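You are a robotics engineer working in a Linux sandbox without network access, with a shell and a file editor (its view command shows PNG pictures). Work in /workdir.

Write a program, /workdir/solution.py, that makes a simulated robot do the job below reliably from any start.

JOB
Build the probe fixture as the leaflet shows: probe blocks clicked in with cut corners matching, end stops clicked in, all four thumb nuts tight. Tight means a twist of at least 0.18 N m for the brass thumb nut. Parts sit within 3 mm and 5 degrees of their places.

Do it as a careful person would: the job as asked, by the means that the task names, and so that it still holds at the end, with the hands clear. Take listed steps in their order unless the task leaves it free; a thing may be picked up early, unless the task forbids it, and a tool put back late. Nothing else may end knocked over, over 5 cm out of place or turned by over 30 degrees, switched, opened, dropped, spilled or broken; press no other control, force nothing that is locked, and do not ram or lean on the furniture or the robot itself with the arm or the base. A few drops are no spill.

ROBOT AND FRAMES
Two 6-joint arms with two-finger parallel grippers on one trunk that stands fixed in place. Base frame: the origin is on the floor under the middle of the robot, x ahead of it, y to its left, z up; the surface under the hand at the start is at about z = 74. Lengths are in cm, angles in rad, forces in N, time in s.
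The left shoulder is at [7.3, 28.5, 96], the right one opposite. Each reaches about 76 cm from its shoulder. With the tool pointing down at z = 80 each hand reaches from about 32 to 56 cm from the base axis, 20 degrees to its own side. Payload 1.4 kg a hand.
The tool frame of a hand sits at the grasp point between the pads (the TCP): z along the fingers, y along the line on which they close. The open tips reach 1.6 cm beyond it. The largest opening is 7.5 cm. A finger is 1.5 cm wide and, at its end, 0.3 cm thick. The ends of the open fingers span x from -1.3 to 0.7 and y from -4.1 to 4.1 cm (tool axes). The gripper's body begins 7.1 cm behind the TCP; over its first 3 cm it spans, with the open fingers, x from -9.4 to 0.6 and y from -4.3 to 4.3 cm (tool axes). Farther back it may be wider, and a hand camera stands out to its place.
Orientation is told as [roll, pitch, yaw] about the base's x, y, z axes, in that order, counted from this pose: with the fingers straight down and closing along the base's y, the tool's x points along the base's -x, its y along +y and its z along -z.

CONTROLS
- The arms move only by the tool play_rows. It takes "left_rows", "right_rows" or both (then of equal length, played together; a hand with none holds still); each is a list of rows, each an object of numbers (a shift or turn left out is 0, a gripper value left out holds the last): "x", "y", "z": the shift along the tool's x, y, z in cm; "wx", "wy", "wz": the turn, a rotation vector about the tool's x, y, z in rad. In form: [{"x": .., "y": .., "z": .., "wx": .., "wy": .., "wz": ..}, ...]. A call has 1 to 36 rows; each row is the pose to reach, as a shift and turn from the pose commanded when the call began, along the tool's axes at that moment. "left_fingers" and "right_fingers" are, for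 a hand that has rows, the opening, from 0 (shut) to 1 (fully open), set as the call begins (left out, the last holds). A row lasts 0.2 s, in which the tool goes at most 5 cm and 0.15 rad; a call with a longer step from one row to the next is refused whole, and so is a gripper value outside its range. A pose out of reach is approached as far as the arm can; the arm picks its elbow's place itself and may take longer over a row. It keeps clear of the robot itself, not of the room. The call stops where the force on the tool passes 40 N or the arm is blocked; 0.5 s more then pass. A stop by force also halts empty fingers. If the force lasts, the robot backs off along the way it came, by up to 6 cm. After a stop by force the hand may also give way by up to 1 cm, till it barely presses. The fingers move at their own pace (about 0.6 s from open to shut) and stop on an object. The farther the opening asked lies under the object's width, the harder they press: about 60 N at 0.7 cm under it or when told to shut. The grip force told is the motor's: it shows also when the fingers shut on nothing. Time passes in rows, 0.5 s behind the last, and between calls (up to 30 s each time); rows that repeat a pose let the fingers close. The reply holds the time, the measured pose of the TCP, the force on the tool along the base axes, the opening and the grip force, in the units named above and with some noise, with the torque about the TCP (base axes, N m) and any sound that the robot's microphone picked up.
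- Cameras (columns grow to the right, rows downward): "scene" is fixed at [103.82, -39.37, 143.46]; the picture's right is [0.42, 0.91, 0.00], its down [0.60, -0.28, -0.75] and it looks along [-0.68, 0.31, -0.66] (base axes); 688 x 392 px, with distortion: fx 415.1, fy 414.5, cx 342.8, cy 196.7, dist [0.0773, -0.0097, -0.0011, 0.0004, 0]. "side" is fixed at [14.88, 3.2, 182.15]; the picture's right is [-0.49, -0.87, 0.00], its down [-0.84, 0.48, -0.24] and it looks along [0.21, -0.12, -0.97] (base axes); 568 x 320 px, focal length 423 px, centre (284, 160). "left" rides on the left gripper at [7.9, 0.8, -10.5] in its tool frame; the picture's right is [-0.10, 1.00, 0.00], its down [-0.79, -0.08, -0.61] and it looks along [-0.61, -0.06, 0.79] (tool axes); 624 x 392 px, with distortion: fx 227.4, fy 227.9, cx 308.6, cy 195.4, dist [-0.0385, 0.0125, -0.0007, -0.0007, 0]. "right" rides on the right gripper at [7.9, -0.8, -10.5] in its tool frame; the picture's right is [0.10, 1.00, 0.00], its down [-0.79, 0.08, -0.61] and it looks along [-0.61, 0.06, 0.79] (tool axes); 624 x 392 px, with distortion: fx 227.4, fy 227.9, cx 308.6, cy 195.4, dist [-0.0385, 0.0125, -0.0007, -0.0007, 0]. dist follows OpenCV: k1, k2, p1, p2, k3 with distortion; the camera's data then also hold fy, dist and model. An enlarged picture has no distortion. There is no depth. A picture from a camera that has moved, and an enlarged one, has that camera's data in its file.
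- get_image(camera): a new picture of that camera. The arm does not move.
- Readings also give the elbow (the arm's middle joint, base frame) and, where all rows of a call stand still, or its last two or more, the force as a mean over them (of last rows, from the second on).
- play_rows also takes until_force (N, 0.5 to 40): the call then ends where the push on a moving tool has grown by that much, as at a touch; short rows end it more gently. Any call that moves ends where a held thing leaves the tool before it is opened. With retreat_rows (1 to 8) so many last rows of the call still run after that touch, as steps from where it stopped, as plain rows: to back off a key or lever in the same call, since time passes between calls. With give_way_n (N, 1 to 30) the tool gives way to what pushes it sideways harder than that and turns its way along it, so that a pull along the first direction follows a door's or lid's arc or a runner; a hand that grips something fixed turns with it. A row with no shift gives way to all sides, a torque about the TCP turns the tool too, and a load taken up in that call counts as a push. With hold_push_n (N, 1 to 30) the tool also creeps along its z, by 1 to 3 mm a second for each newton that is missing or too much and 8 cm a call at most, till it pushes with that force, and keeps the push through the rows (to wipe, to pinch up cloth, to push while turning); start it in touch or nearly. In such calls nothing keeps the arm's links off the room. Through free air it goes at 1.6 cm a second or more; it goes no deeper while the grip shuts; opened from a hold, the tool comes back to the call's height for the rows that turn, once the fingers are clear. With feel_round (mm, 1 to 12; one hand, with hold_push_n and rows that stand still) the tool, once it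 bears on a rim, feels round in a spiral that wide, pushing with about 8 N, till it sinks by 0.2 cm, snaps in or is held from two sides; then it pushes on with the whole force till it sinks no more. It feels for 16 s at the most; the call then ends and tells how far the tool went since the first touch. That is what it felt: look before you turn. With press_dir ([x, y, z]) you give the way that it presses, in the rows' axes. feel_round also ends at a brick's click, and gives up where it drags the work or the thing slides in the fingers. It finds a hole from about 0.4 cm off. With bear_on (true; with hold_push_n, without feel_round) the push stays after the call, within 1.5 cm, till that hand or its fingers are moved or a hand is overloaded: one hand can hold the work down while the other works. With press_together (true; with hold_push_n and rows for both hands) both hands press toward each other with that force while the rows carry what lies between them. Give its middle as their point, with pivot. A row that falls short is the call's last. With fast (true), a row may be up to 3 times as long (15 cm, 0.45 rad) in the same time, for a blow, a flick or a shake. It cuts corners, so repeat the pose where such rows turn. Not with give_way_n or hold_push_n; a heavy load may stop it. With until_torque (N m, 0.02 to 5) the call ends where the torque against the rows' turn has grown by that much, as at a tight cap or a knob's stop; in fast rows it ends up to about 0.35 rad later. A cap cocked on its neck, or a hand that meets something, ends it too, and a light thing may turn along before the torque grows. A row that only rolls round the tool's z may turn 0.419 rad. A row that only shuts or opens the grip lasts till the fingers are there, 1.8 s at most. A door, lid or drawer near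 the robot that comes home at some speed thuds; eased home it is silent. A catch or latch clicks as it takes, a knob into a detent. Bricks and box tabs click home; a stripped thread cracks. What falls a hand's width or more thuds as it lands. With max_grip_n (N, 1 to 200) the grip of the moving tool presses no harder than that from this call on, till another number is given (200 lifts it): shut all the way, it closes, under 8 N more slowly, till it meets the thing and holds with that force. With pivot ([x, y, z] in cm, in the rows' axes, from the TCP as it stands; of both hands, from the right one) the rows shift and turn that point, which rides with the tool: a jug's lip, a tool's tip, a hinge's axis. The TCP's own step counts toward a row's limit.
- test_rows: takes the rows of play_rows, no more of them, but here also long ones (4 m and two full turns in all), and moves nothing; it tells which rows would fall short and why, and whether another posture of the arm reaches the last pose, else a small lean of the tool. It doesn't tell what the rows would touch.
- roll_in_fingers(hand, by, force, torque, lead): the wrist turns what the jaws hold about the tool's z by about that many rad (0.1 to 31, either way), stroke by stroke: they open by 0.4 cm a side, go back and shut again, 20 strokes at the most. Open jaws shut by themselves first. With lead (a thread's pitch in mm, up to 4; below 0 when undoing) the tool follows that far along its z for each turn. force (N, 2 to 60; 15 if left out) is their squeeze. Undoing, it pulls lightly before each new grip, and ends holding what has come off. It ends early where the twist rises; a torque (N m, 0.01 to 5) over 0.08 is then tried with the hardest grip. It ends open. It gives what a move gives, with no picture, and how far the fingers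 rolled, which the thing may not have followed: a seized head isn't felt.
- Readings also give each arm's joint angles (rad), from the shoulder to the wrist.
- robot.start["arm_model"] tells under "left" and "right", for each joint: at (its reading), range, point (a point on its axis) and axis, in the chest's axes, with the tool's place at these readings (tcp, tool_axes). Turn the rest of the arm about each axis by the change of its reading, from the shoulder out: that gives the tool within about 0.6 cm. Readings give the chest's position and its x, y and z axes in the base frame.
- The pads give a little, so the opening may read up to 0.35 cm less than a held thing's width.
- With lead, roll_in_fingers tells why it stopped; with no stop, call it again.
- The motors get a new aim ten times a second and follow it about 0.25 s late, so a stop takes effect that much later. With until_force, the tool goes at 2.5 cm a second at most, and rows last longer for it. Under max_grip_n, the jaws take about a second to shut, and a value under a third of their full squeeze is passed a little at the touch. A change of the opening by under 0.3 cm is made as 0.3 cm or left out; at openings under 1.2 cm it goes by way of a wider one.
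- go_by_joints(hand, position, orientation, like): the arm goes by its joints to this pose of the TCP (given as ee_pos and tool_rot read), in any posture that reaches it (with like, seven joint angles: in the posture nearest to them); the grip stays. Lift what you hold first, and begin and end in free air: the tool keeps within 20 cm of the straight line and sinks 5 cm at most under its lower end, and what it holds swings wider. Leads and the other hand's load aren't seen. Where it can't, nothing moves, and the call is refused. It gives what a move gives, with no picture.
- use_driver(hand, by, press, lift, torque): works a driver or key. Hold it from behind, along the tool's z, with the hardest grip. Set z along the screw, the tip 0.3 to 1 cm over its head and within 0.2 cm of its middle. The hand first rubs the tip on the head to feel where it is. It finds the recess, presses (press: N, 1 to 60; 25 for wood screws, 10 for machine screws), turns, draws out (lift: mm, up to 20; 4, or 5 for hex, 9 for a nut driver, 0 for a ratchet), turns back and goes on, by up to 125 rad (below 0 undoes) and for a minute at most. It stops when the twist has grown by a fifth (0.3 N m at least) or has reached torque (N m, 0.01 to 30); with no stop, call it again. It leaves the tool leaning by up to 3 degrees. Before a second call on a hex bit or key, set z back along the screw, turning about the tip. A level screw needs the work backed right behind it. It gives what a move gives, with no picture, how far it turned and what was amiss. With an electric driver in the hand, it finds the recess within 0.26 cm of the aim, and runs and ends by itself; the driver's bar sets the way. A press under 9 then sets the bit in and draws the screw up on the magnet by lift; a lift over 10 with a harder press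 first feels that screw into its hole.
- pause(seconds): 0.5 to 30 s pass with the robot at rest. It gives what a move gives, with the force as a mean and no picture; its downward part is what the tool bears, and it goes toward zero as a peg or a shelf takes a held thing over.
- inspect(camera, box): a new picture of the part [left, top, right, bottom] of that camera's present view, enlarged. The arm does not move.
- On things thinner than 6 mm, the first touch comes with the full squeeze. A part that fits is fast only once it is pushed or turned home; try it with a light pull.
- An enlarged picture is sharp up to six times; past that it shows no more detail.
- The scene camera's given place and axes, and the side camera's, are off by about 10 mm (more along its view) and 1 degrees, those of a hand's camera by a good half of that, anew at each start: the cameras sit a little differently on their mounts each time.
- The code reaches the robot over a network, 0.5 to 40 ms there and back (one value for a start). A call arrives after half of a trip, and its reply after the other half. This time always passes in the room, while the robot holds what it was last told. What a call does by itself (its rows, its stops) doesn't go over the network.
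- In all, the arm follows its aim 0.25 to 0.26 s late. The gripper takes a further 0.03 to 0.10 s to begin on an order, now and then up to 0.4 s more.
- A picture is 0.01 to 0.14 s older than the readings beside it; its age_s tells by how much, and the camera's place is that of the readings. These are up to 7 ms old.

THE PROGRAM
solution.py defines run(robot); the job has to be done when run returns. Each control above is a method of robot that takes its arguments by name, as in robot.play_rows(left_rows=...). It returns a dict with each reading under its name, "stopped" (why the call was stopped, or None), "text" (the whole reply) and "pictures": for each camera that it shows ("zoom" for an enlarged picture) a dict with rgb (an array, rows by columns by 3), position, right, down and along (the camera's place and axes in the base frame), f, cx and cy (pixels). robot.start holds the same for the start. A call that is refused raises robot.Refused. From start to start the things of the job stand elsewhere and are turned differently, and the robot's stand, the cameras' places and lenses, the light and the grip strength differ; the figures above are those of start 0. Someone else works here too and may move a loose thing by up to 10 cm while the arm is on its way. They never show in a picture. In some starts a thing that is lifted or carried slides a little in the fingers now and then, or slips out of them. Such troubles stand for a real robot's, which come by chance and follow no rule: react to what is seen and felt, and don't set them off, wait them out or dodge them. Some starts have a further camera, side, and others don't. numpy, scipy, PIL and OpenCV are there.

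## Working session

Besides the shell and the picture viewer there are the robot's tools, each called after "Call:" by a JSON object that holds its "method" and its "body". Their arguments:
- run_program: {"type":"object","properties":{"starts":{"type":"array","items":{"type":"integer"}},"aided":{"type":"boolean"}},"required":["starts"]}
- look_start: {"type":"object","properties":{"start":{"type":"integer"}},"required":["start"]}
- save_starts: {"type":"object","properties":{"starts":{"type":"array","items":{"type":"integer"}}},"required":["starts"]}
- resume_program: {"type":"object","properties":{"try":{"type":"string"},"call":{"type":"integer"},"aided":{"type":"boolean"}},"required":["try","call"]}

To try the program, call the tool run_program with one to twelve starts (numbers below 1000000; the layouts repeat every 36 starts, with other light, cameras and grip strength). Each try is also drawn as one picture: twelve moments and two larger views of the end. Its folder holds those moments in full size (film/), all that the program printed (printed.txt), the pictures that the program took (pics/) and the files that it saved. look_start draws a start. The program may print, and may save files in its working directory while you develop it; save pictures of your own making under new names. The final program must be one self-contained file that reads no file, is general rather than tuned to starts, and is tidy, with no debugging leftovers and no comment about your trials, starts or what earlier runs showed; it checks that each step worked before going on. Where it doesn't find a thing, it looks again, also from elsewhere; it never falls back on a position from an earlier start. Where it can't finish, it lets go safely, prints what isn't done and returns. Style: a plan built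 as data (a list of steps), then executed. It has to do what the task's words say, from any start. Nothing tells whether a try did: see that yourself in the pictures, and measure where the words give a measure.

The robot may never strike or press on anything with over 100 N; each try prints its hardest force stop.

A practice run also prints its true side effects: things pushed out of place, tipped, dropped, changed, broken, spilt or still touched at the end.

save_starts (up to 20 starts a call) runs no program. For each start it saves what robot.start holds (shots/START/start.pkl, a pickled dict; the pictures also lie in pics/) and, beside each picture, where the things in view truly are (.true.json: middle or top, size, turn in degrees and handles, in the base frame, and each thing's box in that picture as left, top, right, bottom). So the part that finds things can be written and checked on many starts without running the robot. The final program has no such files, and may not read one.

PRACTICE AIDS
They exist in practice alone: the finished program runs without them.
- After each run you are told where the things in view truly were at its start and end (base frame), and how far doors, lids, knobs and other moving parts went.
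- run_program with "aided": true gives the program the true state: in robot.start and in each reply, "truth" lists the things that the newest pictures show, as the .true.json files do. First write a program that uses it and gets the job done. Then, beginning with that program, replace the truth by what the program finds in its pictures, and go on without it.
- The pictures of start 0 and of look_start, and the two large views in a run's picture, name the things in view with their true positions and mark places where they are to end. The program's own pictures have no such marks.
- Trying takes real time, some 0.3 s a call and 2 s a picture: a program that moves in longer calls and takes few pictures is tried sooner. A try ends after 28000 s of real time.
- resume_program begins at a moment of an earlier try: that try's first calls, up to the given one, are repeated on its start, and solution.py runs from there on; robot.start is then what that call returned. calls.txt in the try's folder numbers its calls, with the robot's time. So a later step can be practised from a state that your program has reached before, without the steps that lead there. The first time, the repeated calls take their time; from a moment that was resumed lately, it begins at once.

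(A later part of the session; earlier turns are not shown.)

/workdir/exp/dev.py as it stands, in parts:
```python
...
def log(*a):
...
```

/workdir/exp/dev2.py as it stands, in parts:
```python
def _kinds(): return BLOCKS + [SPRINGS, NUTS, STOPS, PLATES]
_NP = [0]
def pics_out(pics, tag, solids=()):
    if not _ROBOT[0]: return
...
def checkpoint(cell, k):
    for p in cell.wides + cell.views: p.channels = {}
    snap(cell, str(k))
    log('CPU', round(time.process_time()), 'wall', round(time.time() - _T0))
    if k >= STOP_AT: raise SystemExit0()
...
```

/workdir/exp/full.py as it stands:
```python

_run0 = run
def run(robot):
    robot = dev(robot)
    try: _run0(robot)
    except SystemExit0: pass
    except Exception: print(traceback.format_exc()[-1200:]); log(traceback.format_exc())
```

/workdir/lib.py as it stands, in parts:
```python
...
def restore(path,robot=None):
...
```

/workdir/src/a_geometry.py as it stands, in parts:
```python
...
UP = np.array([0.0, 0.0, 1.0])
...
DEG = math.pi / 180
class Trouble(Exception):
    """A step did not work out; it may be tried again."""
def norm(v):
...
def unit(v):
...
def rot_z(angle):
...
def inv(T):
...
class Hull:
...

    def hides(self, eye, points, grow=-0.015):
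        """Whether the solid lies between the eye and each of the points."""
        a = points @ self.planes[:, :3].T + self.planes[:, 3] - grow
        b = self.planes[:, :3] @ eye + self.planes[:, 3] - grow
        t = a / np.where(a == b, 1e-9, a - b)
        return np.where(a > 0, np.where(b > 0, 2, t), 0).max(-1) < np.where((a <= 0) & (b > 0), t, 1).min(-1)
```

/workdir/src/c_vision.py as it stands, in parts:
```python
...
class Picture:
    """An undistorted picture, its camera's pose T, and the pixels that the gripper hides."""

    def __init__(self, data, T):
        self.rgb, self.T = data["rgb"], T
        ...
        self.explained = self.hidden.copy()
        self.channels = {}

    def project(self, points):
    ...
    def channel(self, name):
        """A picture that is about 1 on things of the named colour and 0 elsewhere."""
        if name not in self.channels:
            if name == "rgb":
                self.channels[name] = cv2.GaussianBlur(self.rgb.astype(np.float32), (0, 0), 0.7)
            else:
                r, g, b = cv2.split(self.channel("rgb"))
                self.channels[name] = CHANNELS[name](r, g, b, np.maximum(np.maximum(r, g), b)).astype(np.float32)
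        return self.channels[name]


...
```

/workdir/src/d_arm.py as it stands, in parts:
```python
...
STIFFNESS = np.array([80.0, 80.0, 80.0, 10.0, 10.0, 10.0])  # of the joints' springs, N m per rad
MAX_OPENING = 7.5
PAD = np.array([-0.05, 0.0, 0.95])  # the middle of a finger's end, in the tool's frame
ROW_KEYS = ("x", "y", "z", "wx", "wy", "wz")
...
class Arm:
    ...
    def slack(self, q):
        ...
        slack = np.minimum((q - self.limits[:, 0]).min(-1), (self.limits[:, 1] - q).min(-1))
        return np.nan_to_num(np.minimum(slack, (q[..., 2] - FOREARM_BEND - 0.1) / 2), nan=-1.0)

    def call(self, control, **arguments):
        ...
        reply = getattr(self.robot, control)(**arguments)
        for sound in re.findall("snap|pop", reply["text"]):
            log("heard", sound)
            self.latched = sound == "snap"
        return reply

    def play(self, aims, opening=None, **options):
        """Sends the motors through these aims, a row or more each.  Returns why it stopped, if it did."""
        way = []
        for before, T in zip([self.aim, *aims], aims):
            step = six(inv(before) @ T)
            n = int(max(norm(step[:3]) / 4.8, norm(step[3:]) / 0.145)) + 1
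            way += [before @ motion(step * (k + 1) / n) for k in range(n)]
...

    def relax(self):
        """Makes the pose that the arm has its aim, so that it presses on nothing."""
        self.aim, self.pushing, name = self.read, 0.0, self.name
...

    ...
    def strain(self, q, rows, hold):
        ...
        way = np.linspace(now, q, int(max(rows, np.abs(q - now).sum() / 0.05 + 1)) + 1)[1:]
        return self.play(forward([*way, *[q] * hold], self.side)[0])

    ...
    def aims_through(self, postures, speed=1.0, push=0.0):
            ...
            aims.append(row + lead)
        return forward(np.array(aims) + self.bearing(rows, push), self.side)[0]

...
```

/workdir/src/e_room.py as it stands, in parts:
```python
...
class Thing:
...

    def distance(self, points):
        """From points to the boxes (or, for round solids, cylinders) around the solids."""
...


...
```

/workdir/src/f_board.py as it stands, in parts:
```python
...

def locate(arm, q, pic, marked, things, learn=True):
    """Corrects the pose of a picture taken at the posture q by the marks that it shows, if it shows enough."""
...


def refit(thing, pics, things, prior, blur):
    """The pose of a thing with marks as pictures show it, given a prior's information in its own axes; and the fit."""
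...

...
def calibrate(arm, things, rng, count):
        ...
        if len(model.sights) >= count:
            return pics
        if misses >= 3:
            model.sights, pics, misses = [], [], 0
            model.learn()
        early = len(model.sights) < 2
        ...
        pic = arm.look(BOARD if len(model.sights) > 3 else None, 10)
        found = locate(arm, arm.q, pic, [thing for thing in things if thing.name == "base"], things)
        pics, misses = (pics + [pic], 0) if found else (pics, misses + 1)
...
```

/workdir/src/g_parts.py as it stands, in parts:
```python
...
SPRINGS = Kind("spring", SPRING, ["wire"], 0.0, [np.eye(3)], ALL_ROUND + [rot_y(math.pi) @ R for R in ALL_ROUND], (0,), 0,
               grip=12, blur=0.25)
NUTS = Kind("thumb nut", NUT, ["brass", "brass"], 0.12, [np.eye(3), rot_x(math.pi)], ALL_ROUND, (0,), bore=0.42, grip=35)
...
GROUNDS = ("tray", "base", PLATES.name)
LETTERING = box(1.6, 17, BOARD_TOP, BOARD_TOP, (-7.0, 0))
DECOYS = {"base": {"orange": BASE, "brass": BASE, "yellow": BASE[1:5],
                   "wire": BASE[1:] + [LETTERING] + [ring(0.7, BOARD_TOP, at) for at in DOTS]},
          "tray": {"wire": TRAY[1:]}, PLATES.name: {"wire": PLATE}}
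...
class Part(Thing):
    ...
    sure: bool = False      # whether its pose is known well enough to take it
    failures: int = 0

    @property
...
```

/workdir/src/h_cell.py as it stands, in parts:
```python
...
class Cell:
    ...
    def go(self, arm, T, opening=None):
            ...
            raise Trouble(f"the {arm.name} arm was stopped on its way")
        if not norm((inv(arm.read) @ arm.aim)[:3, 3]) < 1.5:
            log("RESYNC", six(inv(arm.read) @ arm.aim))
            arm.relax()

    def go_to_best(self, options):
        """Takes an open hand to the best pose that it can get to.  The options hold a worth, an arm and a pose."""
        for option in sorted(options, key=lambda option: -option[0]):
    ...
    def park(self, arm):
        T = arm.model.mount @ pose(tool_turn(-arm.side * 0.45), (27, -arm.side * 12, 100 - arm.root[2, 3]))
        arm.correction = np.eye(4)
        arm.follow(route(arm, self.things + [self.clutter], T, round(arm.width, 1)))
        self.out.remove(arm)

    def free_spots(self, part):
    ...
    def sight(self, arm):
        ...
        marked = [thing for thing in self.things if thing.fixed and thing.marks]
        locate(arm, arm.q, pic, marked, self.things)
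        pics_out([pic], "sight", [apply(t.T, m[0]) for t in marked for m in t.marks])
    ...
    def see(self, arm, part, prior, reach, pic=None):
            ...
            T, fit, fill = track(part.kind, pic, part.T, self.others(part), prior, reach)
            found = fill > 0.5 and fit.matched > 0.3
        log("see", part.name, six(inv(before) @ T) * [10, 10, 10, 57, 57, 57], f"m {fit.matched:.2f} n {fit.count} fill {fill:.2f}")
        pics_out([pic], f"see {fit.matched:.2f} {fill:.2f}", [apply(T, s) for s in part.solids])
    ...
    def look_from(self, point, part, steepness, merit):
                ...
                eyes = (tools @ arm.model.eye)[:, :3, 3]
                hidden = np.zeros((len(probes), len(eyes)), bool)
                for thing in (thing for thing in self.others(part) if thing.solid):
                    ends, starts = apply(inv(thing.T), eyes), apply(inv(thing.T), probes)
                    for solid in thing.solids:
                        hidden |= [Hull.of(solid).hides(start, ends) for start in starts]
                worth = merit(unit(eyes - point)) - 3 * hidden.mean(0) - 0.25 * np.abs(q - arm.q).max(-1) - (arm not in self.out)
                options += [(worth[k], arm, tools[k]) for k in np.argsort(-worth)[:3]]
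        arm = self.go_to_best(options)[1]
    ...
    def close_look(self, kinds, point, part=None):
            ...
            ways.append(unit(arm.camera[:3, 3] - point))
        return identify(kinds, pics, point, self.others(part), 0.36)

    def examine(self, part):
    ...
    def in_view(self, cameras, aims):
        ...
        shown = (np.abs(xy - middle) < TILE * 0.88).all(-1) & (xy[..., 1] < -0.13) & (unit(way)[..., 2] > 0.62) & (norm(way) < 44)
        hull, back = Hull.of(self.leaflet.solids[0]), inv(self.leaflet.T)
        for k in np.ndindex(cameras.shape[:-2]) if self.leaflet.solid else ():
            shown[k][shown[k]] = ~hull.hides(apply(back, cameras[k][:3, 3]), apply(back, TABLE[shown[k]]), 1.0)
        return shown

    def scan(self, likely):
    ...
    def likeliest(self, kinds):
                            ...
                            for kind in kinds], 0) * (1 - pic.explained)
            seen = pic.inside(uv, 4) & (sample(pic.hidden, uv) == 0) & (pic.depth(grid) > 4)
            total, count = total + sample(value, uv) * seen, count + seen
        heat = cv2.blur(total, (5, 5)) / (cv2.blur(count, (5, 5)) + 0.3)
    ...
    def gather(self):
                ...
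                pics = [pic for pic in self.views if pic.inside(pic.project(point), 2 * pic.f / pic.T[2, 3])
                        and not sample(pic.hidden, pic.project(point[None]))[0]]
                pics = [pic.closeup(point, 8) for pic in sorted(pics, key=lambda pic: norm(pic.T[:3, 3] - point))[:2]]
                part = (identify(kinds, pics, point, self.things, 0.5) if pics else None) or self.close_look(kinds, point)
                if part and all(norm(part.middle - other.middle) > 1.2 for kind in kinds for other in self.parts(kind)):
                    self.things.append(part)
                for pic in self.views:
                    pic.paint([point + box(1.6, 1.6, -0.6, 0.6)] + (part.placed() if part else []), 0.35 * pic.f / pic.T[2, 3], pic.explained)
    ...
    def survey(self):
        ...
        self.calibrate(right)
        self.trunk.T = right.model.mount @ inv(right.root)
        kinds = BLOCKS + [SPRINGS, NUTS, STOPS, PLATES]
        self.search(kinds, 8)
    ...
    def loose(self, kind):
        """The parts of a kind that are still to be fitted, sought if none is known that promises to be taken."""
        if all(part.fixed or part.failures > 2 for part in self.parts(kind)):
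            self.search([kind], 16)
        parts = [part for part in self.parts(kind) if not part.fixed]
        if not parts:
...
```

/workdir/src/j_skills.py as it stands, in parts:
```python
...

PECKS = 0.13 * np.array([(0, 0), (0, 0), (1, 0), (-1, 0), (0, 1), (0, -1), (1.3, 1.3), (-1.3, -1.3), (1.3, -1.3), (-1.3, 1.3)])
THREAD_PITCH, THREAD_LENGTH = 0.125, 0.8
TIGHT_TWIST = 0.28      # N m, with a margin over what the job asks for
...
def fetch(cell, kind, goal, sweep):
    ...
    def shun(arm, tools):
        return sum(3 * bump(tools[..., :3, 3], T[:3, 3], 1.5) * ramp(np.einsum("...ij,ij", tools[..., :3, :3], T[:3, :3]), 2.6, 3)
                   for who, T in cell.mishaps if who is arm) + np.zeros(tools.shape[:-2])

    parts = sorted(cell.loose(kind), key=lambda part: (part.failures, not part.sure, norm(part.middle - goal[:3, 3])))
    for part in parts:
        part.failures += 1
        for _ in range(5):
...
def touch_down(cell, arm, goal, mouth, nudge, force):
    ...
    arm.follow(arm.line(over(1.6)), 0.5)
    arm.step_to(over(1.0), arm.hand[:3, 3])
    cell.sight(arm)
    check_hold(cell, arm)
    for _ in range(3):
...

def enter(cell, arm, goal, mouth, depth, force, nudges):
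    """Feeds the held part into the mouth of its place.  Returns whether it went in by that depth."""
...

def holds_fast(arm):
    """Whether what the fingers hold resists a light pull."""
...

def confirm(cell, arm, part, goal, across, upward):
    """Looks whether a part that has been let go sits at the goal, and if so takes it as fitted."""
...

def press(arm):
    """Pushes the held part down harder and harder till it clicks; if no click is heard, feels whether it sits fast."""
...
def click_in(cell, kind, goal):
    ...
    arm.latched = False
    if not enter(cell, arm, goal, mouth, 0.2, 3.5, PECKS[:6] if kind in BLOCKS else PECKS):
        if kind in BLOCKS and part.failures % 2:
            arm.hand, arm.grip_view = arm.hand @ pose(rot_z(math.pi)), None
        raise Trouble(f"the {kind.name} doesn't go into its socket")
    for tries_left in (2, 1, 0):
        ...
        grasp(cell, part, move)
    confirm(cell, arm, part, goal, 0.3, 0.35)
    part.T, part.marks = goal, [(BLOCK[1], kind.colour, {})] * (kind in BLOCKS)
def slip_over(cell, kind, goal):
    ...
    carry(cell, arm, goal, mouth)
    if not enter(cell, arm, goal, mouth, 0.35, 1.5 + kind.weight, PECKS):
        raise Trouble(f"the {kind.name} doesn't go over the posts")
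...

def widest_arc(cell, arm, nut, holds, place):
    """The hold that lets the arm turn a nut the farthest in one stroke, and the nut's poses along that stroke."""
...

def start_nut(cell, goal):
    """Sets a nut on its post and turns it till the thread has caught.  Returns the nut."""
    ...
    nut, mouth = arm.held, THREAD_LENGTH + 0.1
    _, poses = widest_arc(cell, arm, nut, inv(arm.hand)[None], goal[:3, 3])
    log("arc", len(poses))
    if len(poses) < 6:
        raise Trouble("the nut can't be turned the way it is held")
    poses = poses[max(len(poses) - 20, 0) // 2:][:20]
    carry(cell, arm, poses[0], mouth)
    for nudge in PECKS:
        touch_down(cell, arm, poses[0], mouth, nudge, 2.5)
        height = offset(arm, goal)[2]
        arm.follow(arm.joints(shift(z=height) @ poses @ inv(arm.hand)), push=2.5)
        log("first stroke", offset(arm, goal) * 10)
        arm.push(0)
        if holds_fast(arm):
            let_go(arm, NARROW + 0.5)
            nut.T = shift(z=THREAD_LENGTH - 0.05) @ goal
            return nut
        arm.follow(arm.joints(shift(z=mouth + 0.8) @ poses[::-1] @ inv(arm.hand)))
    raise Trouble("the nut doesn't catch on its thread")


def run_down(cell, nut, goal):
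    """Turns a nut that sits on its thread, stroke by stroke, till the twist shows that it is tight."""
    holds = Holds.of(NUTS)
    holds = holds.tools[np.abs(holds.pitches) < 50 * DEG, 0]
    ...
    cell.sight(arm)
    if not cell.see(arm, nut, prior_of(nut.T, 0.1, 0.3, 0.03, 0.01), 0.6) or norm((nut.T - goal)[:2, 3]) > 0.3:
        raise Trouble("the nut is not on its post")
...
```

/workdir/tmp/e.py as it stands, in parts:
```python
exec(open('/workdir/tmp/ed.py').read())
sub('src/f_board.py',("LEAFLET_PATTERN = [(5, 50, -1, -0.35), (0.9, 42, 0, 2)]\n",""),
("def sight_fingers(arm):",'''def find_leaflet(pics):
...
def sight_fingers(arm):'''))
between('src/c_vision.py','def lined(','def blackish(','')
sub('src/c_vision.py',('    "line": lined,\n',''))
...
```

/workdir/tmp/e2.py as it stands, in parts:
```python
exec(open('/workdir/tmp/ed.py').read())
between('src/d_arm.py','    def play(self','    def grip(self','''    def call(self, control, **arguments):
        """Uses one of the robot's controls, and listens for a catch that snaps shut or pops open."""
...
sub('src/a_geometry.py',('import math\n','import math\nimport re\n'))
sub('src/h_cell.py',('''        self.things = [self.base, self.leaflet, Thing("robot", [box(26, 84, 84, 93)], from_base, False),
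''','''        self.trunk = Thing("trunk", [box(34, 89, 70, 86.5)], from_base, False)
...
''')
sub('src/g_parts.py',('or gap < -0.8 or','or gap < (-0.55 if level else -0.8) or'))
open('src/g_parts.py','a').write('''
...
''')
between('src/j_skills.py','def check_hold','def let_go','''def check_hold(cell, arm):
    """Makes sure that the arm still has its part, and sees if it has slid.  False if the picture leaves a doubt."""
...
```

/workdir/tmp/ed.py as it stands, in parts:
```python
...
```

```bash
cd /workdir && grep -h -B1 go_by runs/032_start0/calls.txt | head -6; cat > tmp/e1.py <<'E'
exec(open('/workdir/tmp/ed.py').read())
sub('src/d_arm.py',
('''MAX_OPENING = 7.5
''','''STRAIGHTEST = 0.5       # the elbow's reading below which the arm is too stretched to be guided
MAX_OPENING = 7.5
'''),
('''(q[..., 2] - FOREARM_BEND - 0.1) / 2), nan=-1.0)
''','''(q[..., 2] - STRAIGHTEST - 0.03) / 1.2), nan=-1.0)

    def poses_for(self, q):
        """The poses to send for these aims of the joints, kept within what the joints can do."""
        q = q + np.maximum(STRAIGHTEST - q[..., 2:3], 0) * [0, -0.5, 1, -0.5, 0, 0]
        return forward(np.clip(q, self.limits[:, 0] + 0.01, self.limits[:, 1] - 0.01), self.side)[0]
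'''),
('''re.findall("snap|pop", reply["text"])''','''re.findall("snap|click|pop", reply["text"])'''),
('''self.latched = sound == "snap"''','''self.latched = sound != "pop"'''),
('''        way = []
''','''        way, stretch = [], 3 if options.get("fast") else 1
'''),
('''norm(step[3:]) / 0.145)) + 1''','''norm(step[3:]) / 0.145) / stretch) + 1'''),
('''        """Makes the pose that the arm has its aim, so that it presses on nothing."""''',
 '''        """Makes the pose that the arm has its aim: it then presses on nothing, and the aim is known exactly."""'''),
('''        return self.play(forward([*way, *[q] * hold], self.side)[0])''','''        return self.play(self.poses_for(np.array([*way, *[q] * hold])))'''),
('''        return forward(np.array(aims) + self.bearing(rows, push), self.side)[0]''','''        return self.poses_for(np.array(aims) + self.bearing(rows, push))'''),
('''        return pic


    def look_at''','''        return pic

    def look_at'''),
)
sub('src/e_room.py',
('''    def distance(self, points):''','''    def hides(self, eye, points, grow=-0.015):
        """Whether it lies between the eye and each of the points."""
        back = inv(self.T)
        return np.any([Hull.of(solid).hides(apply(back, eye), apply(back, points), grow) for solid in self.solids], 0)

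    def distance(self, points):'''))
between('src/f_board.py','def locate(','def refit(','''def locate(arm, pic, marked, things):
    """Corrects the pose of the arm's latest picture by the marks that it shows.  False if it shows too few."""
    for widening, least in ((1, 50), (5, 110)):
        doubt = arm.model.doubt(arm.q) * widening ** 2
        blur = math.sqrt(np.trace(doubt[:3, :3]) + 100 * np.trace(doubt[3:, 3:]))
        starts = [np.eye(4)] + [shift(z=z) @ spot([pic], "board", BOARD_TOP + z, BOARD_PATTERN, (0, 0), (8, 8), SMALL_TURNS)
                                for z in (-3, 0, 3) if blur > 0.8]
        fit = max((fit_marks([pic], marked, things, np.linalg.inv(9 * doubt), blur, start) for start in starts),
                  key=lambda fit: fit.count)
        log("marks", arm.name, round(blur, 2), round(fit.matched, 2), fit.count, (six(fit.T) * [10, 10, 10, 57, 57, 57]).round(1))
        if fit.matched > (0.78 if blur > 0.45 else 0.6) and fit.count >= least:
            pic.T = inv(fit.T) @ pic.T
            arm.model.add_sight(arm.q, pic.T, fit.information)
            return True
        if blur > 0.45:
            break
    return False


''')
sub('src/f_board.py',('locate(arm, arm.q, pic, [thing','locate(arm, pic, [thing'))
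sub('src/g_parts.py',
('''LETTERING = box(1.6, 17, BOARD_TOP, BOARD_TOP, (-7.0, 0))
''','''LETTERING = box(1.6, 17, BOARD_TOP, BOARD_TOP, (-7.0, 0))
BOARD_SIDES = [box(0, 23, 0, BOARD_TOP, (x, 0)) for x in (-8, 8)] + [box(16, 0, 0, BOARD_TOP, (0, y)) for y in (-11.5, 11.5)]
'''),
('''BASE[1:] + [LETTERING] + [ring''','''BASE[1:] + BOARD_SIDES + [LETTERING] + [ring'''),
('grip=12, blur=0.25','grip=20, blur=0.25'),
('''    failures: int = 0
''','''    failures: int = 0       # how often it has been tried
    refusals: int = 0       # how often it would not go into its socket
'''))
sub('src/h_cell.py',
('''        if not norm((inv(arm.read) @ arm.aim)[:3, 3]) < 1.5:
            log("RESYNC", six(inv(arm.read) @ arm.aim))
            arm.relax()
''','''        if not norm((inv(arm.read) @ arm.aim)[:3, 3]) < 0.7:
            log("RESYNC", six(inv(arm.read) @ arm.aim))
        arm.relax()
'''),
('''pose(tool_turn(-arm.side * 0.45), (27,''','''pose(tool_turn(-arm.side * 0.45, 0.2), (28,'''),
('''        self.out.remove(arm)
''','''        arm.relax()
        self.out.remove(arm)
'''),
('locate(arm, arm.q, pic, marked','locate(arm, pic, marked'),
('''            found = fill > 0.5 and fit.matched > 0.3
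''','''            found = fill > 0.5 and (fit.matched > 0.3 or part is arm.held and part.kind is SPRINGS)
'''),
('''                hidden = np.zeros((len(probes), len(eyes)), bool)
                for thing in (thing for thing in self.others(part) if thing.solid):
                    ends, starts = apply(inv(thing.T), eyes), apply(inv(thing.T), probes)
                    for solid in thing.solids:
                        hidden |= [Hull.of(solid).hides(start, ends) for start in starts]
                worth = merit(unit(eyes - point)) - 3 * hidden.mean(0) - 0.25 * np.abs(q - arm.q).max(-1) - (arm not in self.out)
''','''                hidden = np.any([[thing.hides(probe, eyes) for probe in probes] for thing in self.others(part) if thing.solid], 0)
                worth = merit(unit(eyes - point)) - 3 * hidden.mean(0) - 3 * self.trunk.hides(point, eyes, 0.8) \\
                    - 0.25 * np.abs(q - arm.q).max(-1) - (arm not in self.out)
'''),
('''        return identify(kinds, pics, point, self.others(part), 0.36)
''','''        return self.newcomer(identify(kinds, pics, point, self.others(part), 0.36), part)

    def newcomer(self, found, sought=None):
        """A part that has been found, unless it is a known one other than the one sought."""
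        known = [thing for thing in self.others(sought) if isinstance(thing, Part) and thing.kind is not PLATES]
        return found if found and all(norm(found.middle - other.middle) > 1.2 for other in known) else None
'''),
('''        hull, back = Hull.of(self.leaflet.solids[0]), inv(self.leaflet.T)
        for k in np.ndindex(cameras.shape[:-2]) if self.leaflet.solid else ():
            shown[k][shown[k]] = ~hull.hides(apply(back, cameras[k][:3, 3]), apply(back, TABLE[shown[k]]), 1.0)
        return shown
''','''        for k, thing in itertools.product(np.ndindex(cameras.shape[:-2]), (self.leaflet, self.trunk)):
            if thing.solid:
                shown[k][shown[k]] = ~thing.hides(cameras[k][:3, 3], TABLE[shown[k]], 1.0)
        return shown
'''),
('''(sample(pic.hidden, uv) == 0) & (pic.depth(grid) > 4)
''','''(sample(pic.hidden, uv) == 0) & (pic.depth(grid) > 4) & ~self.trunk.hides(pic.T[:3, 3], grid)
'''),
('''                        and not sample(pic.hidden, pic.project(point[None]))[0]]''','''                        and not sample(pic.hidden, pic.project(point[None]))[0] and not self.trunk.hides(pic.T[:3, 3], point, 0.8)]'''),
('''                part = (identify(kinds, pics, point, self.things, 0.5) if pics else None) or self.close_look(kinds, point)
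                if part and all(norm(part.middle - other.middle) > 1.2 for kind in kinds for other in self.parts(kind)):
                    self.things.append(part)
''','''                part = self.newcomer(pics and identify(kinds, pics, point, self.things, 0.5)) or self.close_look(kinds, point)
                if part:
                    self.things.append(part)
'''),
('''        self.trunk.T = right.model.mount @ inv(right.root)
''','''        boards = [arm.root @ inv(arm.model.mount) for arm in self.arms]
        place = np.mean([T[:3, 3] for T in boards + 2 * [inv(self.trunk.T)]], 0)
        self.trunk.T, self.trunk.solid = inv(pose(rot_z(np.mean([yaw_of(T) for T in boards])), place)), True
'''),
('''        """The parts of a kind that are still to be fitted, sought if none is known that promises to be taken."""
        if all(part.fixed or part.failures > 2 for part in self.parts(kind)):
            self.search([kind], 16)
''','''        """The parts of a kind that are still to be fitted; sought if one is lost or no known one promises to be taken."""
        if all(part.fixed or part.failures > 2 for part in self.parts(kind)):
            self.search([kind], 16)
        elif self.hints:
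            self.search([kind], 3)
'''),
)
sub('src/j_skills.py',
('''PECKS = 0.13 * np.array([(0, 0), (0, 0), (1, 0), (-1, 0), (0, 1), (0, -1), (1.3, 1.3), (-1.3, -1.3), (1.3, -1.3), (-1.3, 1.3)])
''','''PECKS = 0.13 * np.array([(0, 0), (0, 0), (1, 0), (-1, 0), (0, 1), (0, -1), (1.3, 1.3), (-1.3, -1.3), (1.3, -1.3), (-1.3, 1.3),
                         (2.3, 0), (-2.3, 0), (0, 2.3), (0, -2.3)])
'''),
('''        return sum(3 * bump(tools[..., :3, 3], T[:3, 3], 1.5) * ramp(np.einsum("...ij,ij", tools[..., :3, :3], T[:3, :3]), 2.6, 3)
                   for who, T in cell.mishaps if who is arm) + np.zeros(tools.shape[:-2])

    parts = sorted(cell.loose(kind), key=lambda part: (part.failures, not part.sure, norm(part.middle - goal[:3, 3])))
    for part in parts:
''','''        blind = cell.trunk.hides(part.middle, (shift(z=HOVER) @ tools @ arm.model.eye)[..., :3, 3], 0.8)
        return 6 * blind + sum(3 * bump(tools[..., :3, 3], T[:3, 3], 1.5)
                               * ramp(np.einsum("...ij,ij", tools[..., :3, :3], T[:3, :3]), 2.6, 3)
                               for who, T in cell.mishaps if who is arm)

    def turn(part):
        away = norm((part.middle - goal[:3, 3])[:2])
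        return away > 3, part.failures, not part.sure, away

    for part in sorted(cell.loose(kind), key=turn):
'''),
('''    arm.step_to(over(1.0), arm.hand[:3, 3])
    cell.sight(arm)
''','''    arm.relax()
    arm.step_to(over(1.0), arm.hand[:3, 3])
    cell.sight(arm)
'''))
between('src/j_skills.py','def enter(','def holds_fast(','''def enter(cell, arm, goal, mouth):
    """Feeds the held part into the mouth of its socket, trying all round.  Returns whether it went in."""
    for nudge in PECKS:
        touch_down(cell, arm, goal, mouth, nudge, 3.5)
        if mouth - 0.2 < offset(arm, goal)[2] < mouth:
            arm.push(8)
            arm.push(3.5)
            log("shoved", offset(arm, goal) * 10)
        if arm.latched or offset(arm, goal)[2] < mouth - 0.22:
            return True
        arm.push(0)
    return False


def feed(arm, goal, nudge):
    """Lowers the held part in short steps, so that it presses little, as far as it goes.  Returns its height then."""
    before, height = np.inf, offset(arm, goal)[2]
    while height > 0.15 and before - height > 0.2:
        arm.step_to(shift(*nudge, max(height - 0.8, -0.15)) @ goal @ inv(arm.hand), arm.hand[:3, 3])
        before, height = height, offset(arm, goal)[2]
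        log("lowered", offset(arm, goal) * 10)
    return height


''')
between('src/j_skills.py','def confirm(','def press(','''def confirm(cell, arm, part, goal, upward, needed=1):
    """Takes a part that has been let go as fitted once so many looks, each from another side, show it at the goal."""
    point, ways = apply(goal, part.kind.middle), []
    while needed:
        if len(ways) == 4:
            part.sure = False
            raise Trouble(f"the {part.name} doesn't sit in its place")
        part.T = goal
        if ways:
            arm = cell.look_from(point, part, (0.55, 0.95), lambda way: 3 * np.min([norm(way - w) for w in ways], 0).clip(0, 0.7))
        else:
            cell.sight(arm)
        ways.append(unit(arm.camera[:3, 3] - point))
        found = cell.see(arm, part, prior_of(goal, 0.3, 0.25, 0.03, 0.05), 0.6)
        away = part.T[:3, 3] - goal[:3, 3]
        needed -= bool(found and norm(away[:2]) < 0.4 and abs(away[2]) < upward and tilt_of(inv(goal) @ part.T) < 5 * DEG)
    part.fixed, cell.hints = True, []


''')
sub('src/j_skills.py',
('''    if not enter(cell, arm, goal, mouth, 0.2, 3.5, PECKS[:6] if kind in BLOCKS else PECKS):
        if kind in BLOCKS and part.failures % 2:
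            arm.hand, arm.grip_view = arm.hand @ pose(rot_z(math.pi)), None
''','''    if not enter(cell, arm, goal, mouth):
        part.refusals += 1
        part.keyed = part.refusals % 2 == 0     # its cut corners are looked at again; the next time it is just turned round
        if part.keyed:
            arm.hand, arm.grip_view = arm.hand @ pose(rot_z(math.pi)), None
'''),
('confirm(cell, arm, part, goal, 0.3, 0.35)','confirm(cell, arm, part, goal, 0.35)'))
between('src/j_skills.py','    if not enter(cell, arm, goal, mouth, 0.35','def widest_arc','''    for nudge in PECKS:
        touch_down(cell, arm, goal, mouth, nudge, 1.0 + kind.weight)
        if feed(arm, goal, nudge) < max(mouth - 1.2, 0.35):
            break
        arm.push(0)
    else:
        raise Trouble(f"the {kind.name} doesn't go over the posts")
    arm.push(kind.weight)
    let_go(arm, room)
    if kind is SPRINGS:
        confirm(cell, arm, part, goal, 0.5, 2)
        part.T = goal
    else:
        confirm(cell, arm, part, goal, 0.3)


''')
sub('src/j_skills.py',
('''    _, poses = widest_arc(cell, arm, nut, inv(arm.hand)[None], goal[:3, 3])
''','''    poses = shift(z=-THREAD_LENGTH) @ widest_arc(cell, arm, nut, inv(arm.hand)[None], goal[:3, 3] + THREAD_LENGTH * UP)[1]
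'''),
('''    if len(poses) < 6:
        raise Trouble("the nut can't be turned the''','''    if len(poses) < 5:
        raise Trouble("the nut can't be turned the'''))
between('src/j_skills.py','    if not cell.see(arm, nut, prior_of(nut.T, 0.1',None,'''    if not cell.see(arm, nut, prior_of(nut.T, 0.1, 0.3, 0.03, 0.01), 0.6) or not on_post(nut, goal):
        nut.sure = False
        raise Trouble("the nut is not on its post")
    height, stops = np.clip(nut.T[2, 3] - goal[2, 3], 0, THREAD_LENGTH), 0
    arm.follow(arm.line(shift(z=height) @ poses[0] @ hold), 0.5)
    for _ in range(int((height + 0.35) / advance) + 4):
        start, way = shift(z=height) @ poses[0] @ hold, arm.joints(shift(z=height) @ poses @ hold)
        if progress(arm, way):
            arm.follow(way[progress(arm, way)::-1], 2.0, fast=True)
        arm.relax()
        for _ in range(2):
            if norm(arm.miss(start) * [1, 1, 0.5]) > 0.12:
                arm.step_to(start)
        arm.grip(0, max_grip_n=NUTS.grip)
        if arm.width < 2.0:
            nut.sure = False
            raise Trouble("the nut is not on its post")
        arm.push(0)
        stopped = arm.follow(way, until_torque=TIGHT_TWIST)
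        log("stroke", round(height, 2), stopped and stopped[:50], progress(arm, way), arm.miss(shift(z=height) @ poses[progress(arm, way)] @ hold) * 10)
        stops = stops + 1 if stopped and "torque" in stopped else 0
        arm.grip(opening)
        if stops > 1 and progress(arm, way) < 6:
            arm.rise(HOVER)
            confirm(cell, arm, nut, goal, 0.4)
            return
        height = max(height - advance * progress(arm, way) / (len(way) - 1), 0)
    raise Trouble("the nut doesn't get tight")


def screw_on(cell, kind, goal):
    """Starts a nut on its post, unless one is there already, and tightens it."""
    for nut in [nut for nut in cell.parts(kind) if on_post(nut, goal)]:
        cell.examine(nut)
    nut = next((nut for nut in cell.parts(kind) if on_post(nut, goal)), None) or start_nut(cell, goal)
    run_down(cell, nut, goal)
    nut.T = goal
''')
sub('src/j_skills.py',
('''def start_nut(''','''def progress(arm, way):
    """The index of the posture of a way that the arm is nearest to."""
    return int(norm(way - arm.q).argmin())


def on_post(nut, goal):
    return norm((nut.T - goal)[:2, 3]) < 0.5 and nut.T[2, 2] > 0.98 and goal[2, 3] - 0.5 < nut.T[2, 3] < POST_TOP + 0.4


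def start_nut('''),
('''            nut.T = shift(z=THREAD_LENGTH - 0.05) @ goal
''','''            nut.T, nut.sure = shift(z=THREAD_LENGTH - 0.05) @ goal, True
'''))
E
python3 tmp/e1.py && ./build.sh exp/dev.py exp/dev2.py exp/full.py exp/stop.py && echo ok
```

```text
615 1013.8 s play_rows
616 1014.5 s go_by_joints
--
748 1344.8 s play_rows
749 1345.5 s go_by_joints
--
ok
```

```bash
cd /workdir && free -m | head -2; df -h /workdir | tail -1; du -sh runs; cat > tmp/t.py <<'E'
exec(open('/workdir/lib.py').read())
import resource
print(resource.getrusage(0).ru_maxrss/1024)
c=restore('runs/032_start28/snap_0.pkl')
print(len(c.views),len(c.wides),{p.rgb.shape for p in c.views+c.wides})
print(resource.getrusage(0).ru_maxrss/1024)
for kinds in LOOKS:c.likeliest(kinds)
print(resource.getrusage(0).ru_maxrss/1024)
E
OMP_NUM_THREADS=1 python3 tmp/t.py
```

```text
               total        used        free      shared  buff/cache   available
Mem:            3984         325        3304          13         594        3659
/dev/vda        252G  7.8G   74G  10% /
6.1G	runs
81.578125
22 30 {(388, 624, 3)}
160.5234375
heat green probe block 0.14 [-3.6 -4.4  3. ]
heat blue probe block 0.13 [-4.   5.2  3. ]
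heat red probe block 0.15 [2.  4.8 3. ]
heat yellow probe block 0.29 [ 8.8 27.6  1.8]
heat spring 0.14 [-14.8 -22.8   1.2]
402.91015625
```

```bash
cd /workdir && cat > tmp/e2.py <<'E'
exec(open('/workdir/tmp/ed.py').read())
sub('src/c_vision.py',
('''        if name not in self.channels:
            if name == "rgb":
                self.channels[name] = cv2.GaussianBlur(self.rgb.astype(np.float32), (0, 0), 0.7)
            else:
                r, g, b = cv2.split(self.channel("rgb"))
                self.channels[name] = CHANNELS[name](r, g, b, np.maximum(np.maximum(r, g), b)).astype(np.float32)
        return self.channels[name]
''','''        key, cache = (self.stamp, name), self.recent_channels
        if key in cache:
            value = cache.pop(key)
        elif name == "rgb":
            value = cv2.GaussianBlur(self.rgb.astype(np.float32), (0, 0), 0.7)
        else:
            r, g, b = cv2.split(self.channel("rgb"))
            value = CHANNELS[name](r, g, b, np.maximum(np.maximum(r, g), b)).astype(np.float32)
        cache[key] = value
        if len(cache) > 48:
            del cache[next(iter(cache))]
        return value
'''),
('''        self.channels = {}
''','''        self.stamp = object()
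'''),
('''    """An undistorted picture, its camera's pose T, and the pixels that the gripper hides."""
''','''    """An undistorted picture, its camera's pose T, and the pixels that the gripper hides."""
    recent_channels = {}
'''))
sub('exp/dev2.py',('    for p in cell.wides + cell.views: p.channels = {}\n',''),("round(time.time() - _T0))","round(time.time() - _T0), 'MB', resource.getrusage(0).ru_maxrss // 1024)"),('_NP = [0]','_NP = [0]\nimport resource'))
E
python3 tmp/e2.py; cat > exp/stop.py <<'E'
STOP_AT = 13
ATTEMPTS = 5
PLAN = PLAN[:9] + PLAN[13:] + PLAN[9:13]
E
cat >> lib.py <<'E'
_restore=restore
def restore(path,robot=None):
    c=_restore(path,robot)
    for p in getattr(c,'views',[])+getattr(c,'wides',[])+[a.grip_view for a in getattr(c,'arms',[]) if a.grip_view]:
        if not hasattr(p,'stamp'):p.stamp=object()
    return c
E
./build.sh exp/dev.py exp/dev2.py exp/full.py exp/stop.py; cat >> tmp/t.py <<'E'
import time;t=time.time()
for kinds in LOOKS:c.likeliest(kinds)
print(time.time()-t)
for i in range(3):t=time.time();c.likeliest(WARM);print(time.time()-t)
E
OMP_NUM_THREADS=1 python3 tmp/t.py | grep -v heat; rm -rf runs/0{02,04,05,07,08,09,10,11,12,13,15,16,17,18,19,20,21}_*
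```

```text
81.890625
22 30 {(388, 624, 3)}
160.75390625
275.0546875
1.5113415718078613
0.37268662452697754
0.3777337074279785
0.37540531158447266
```

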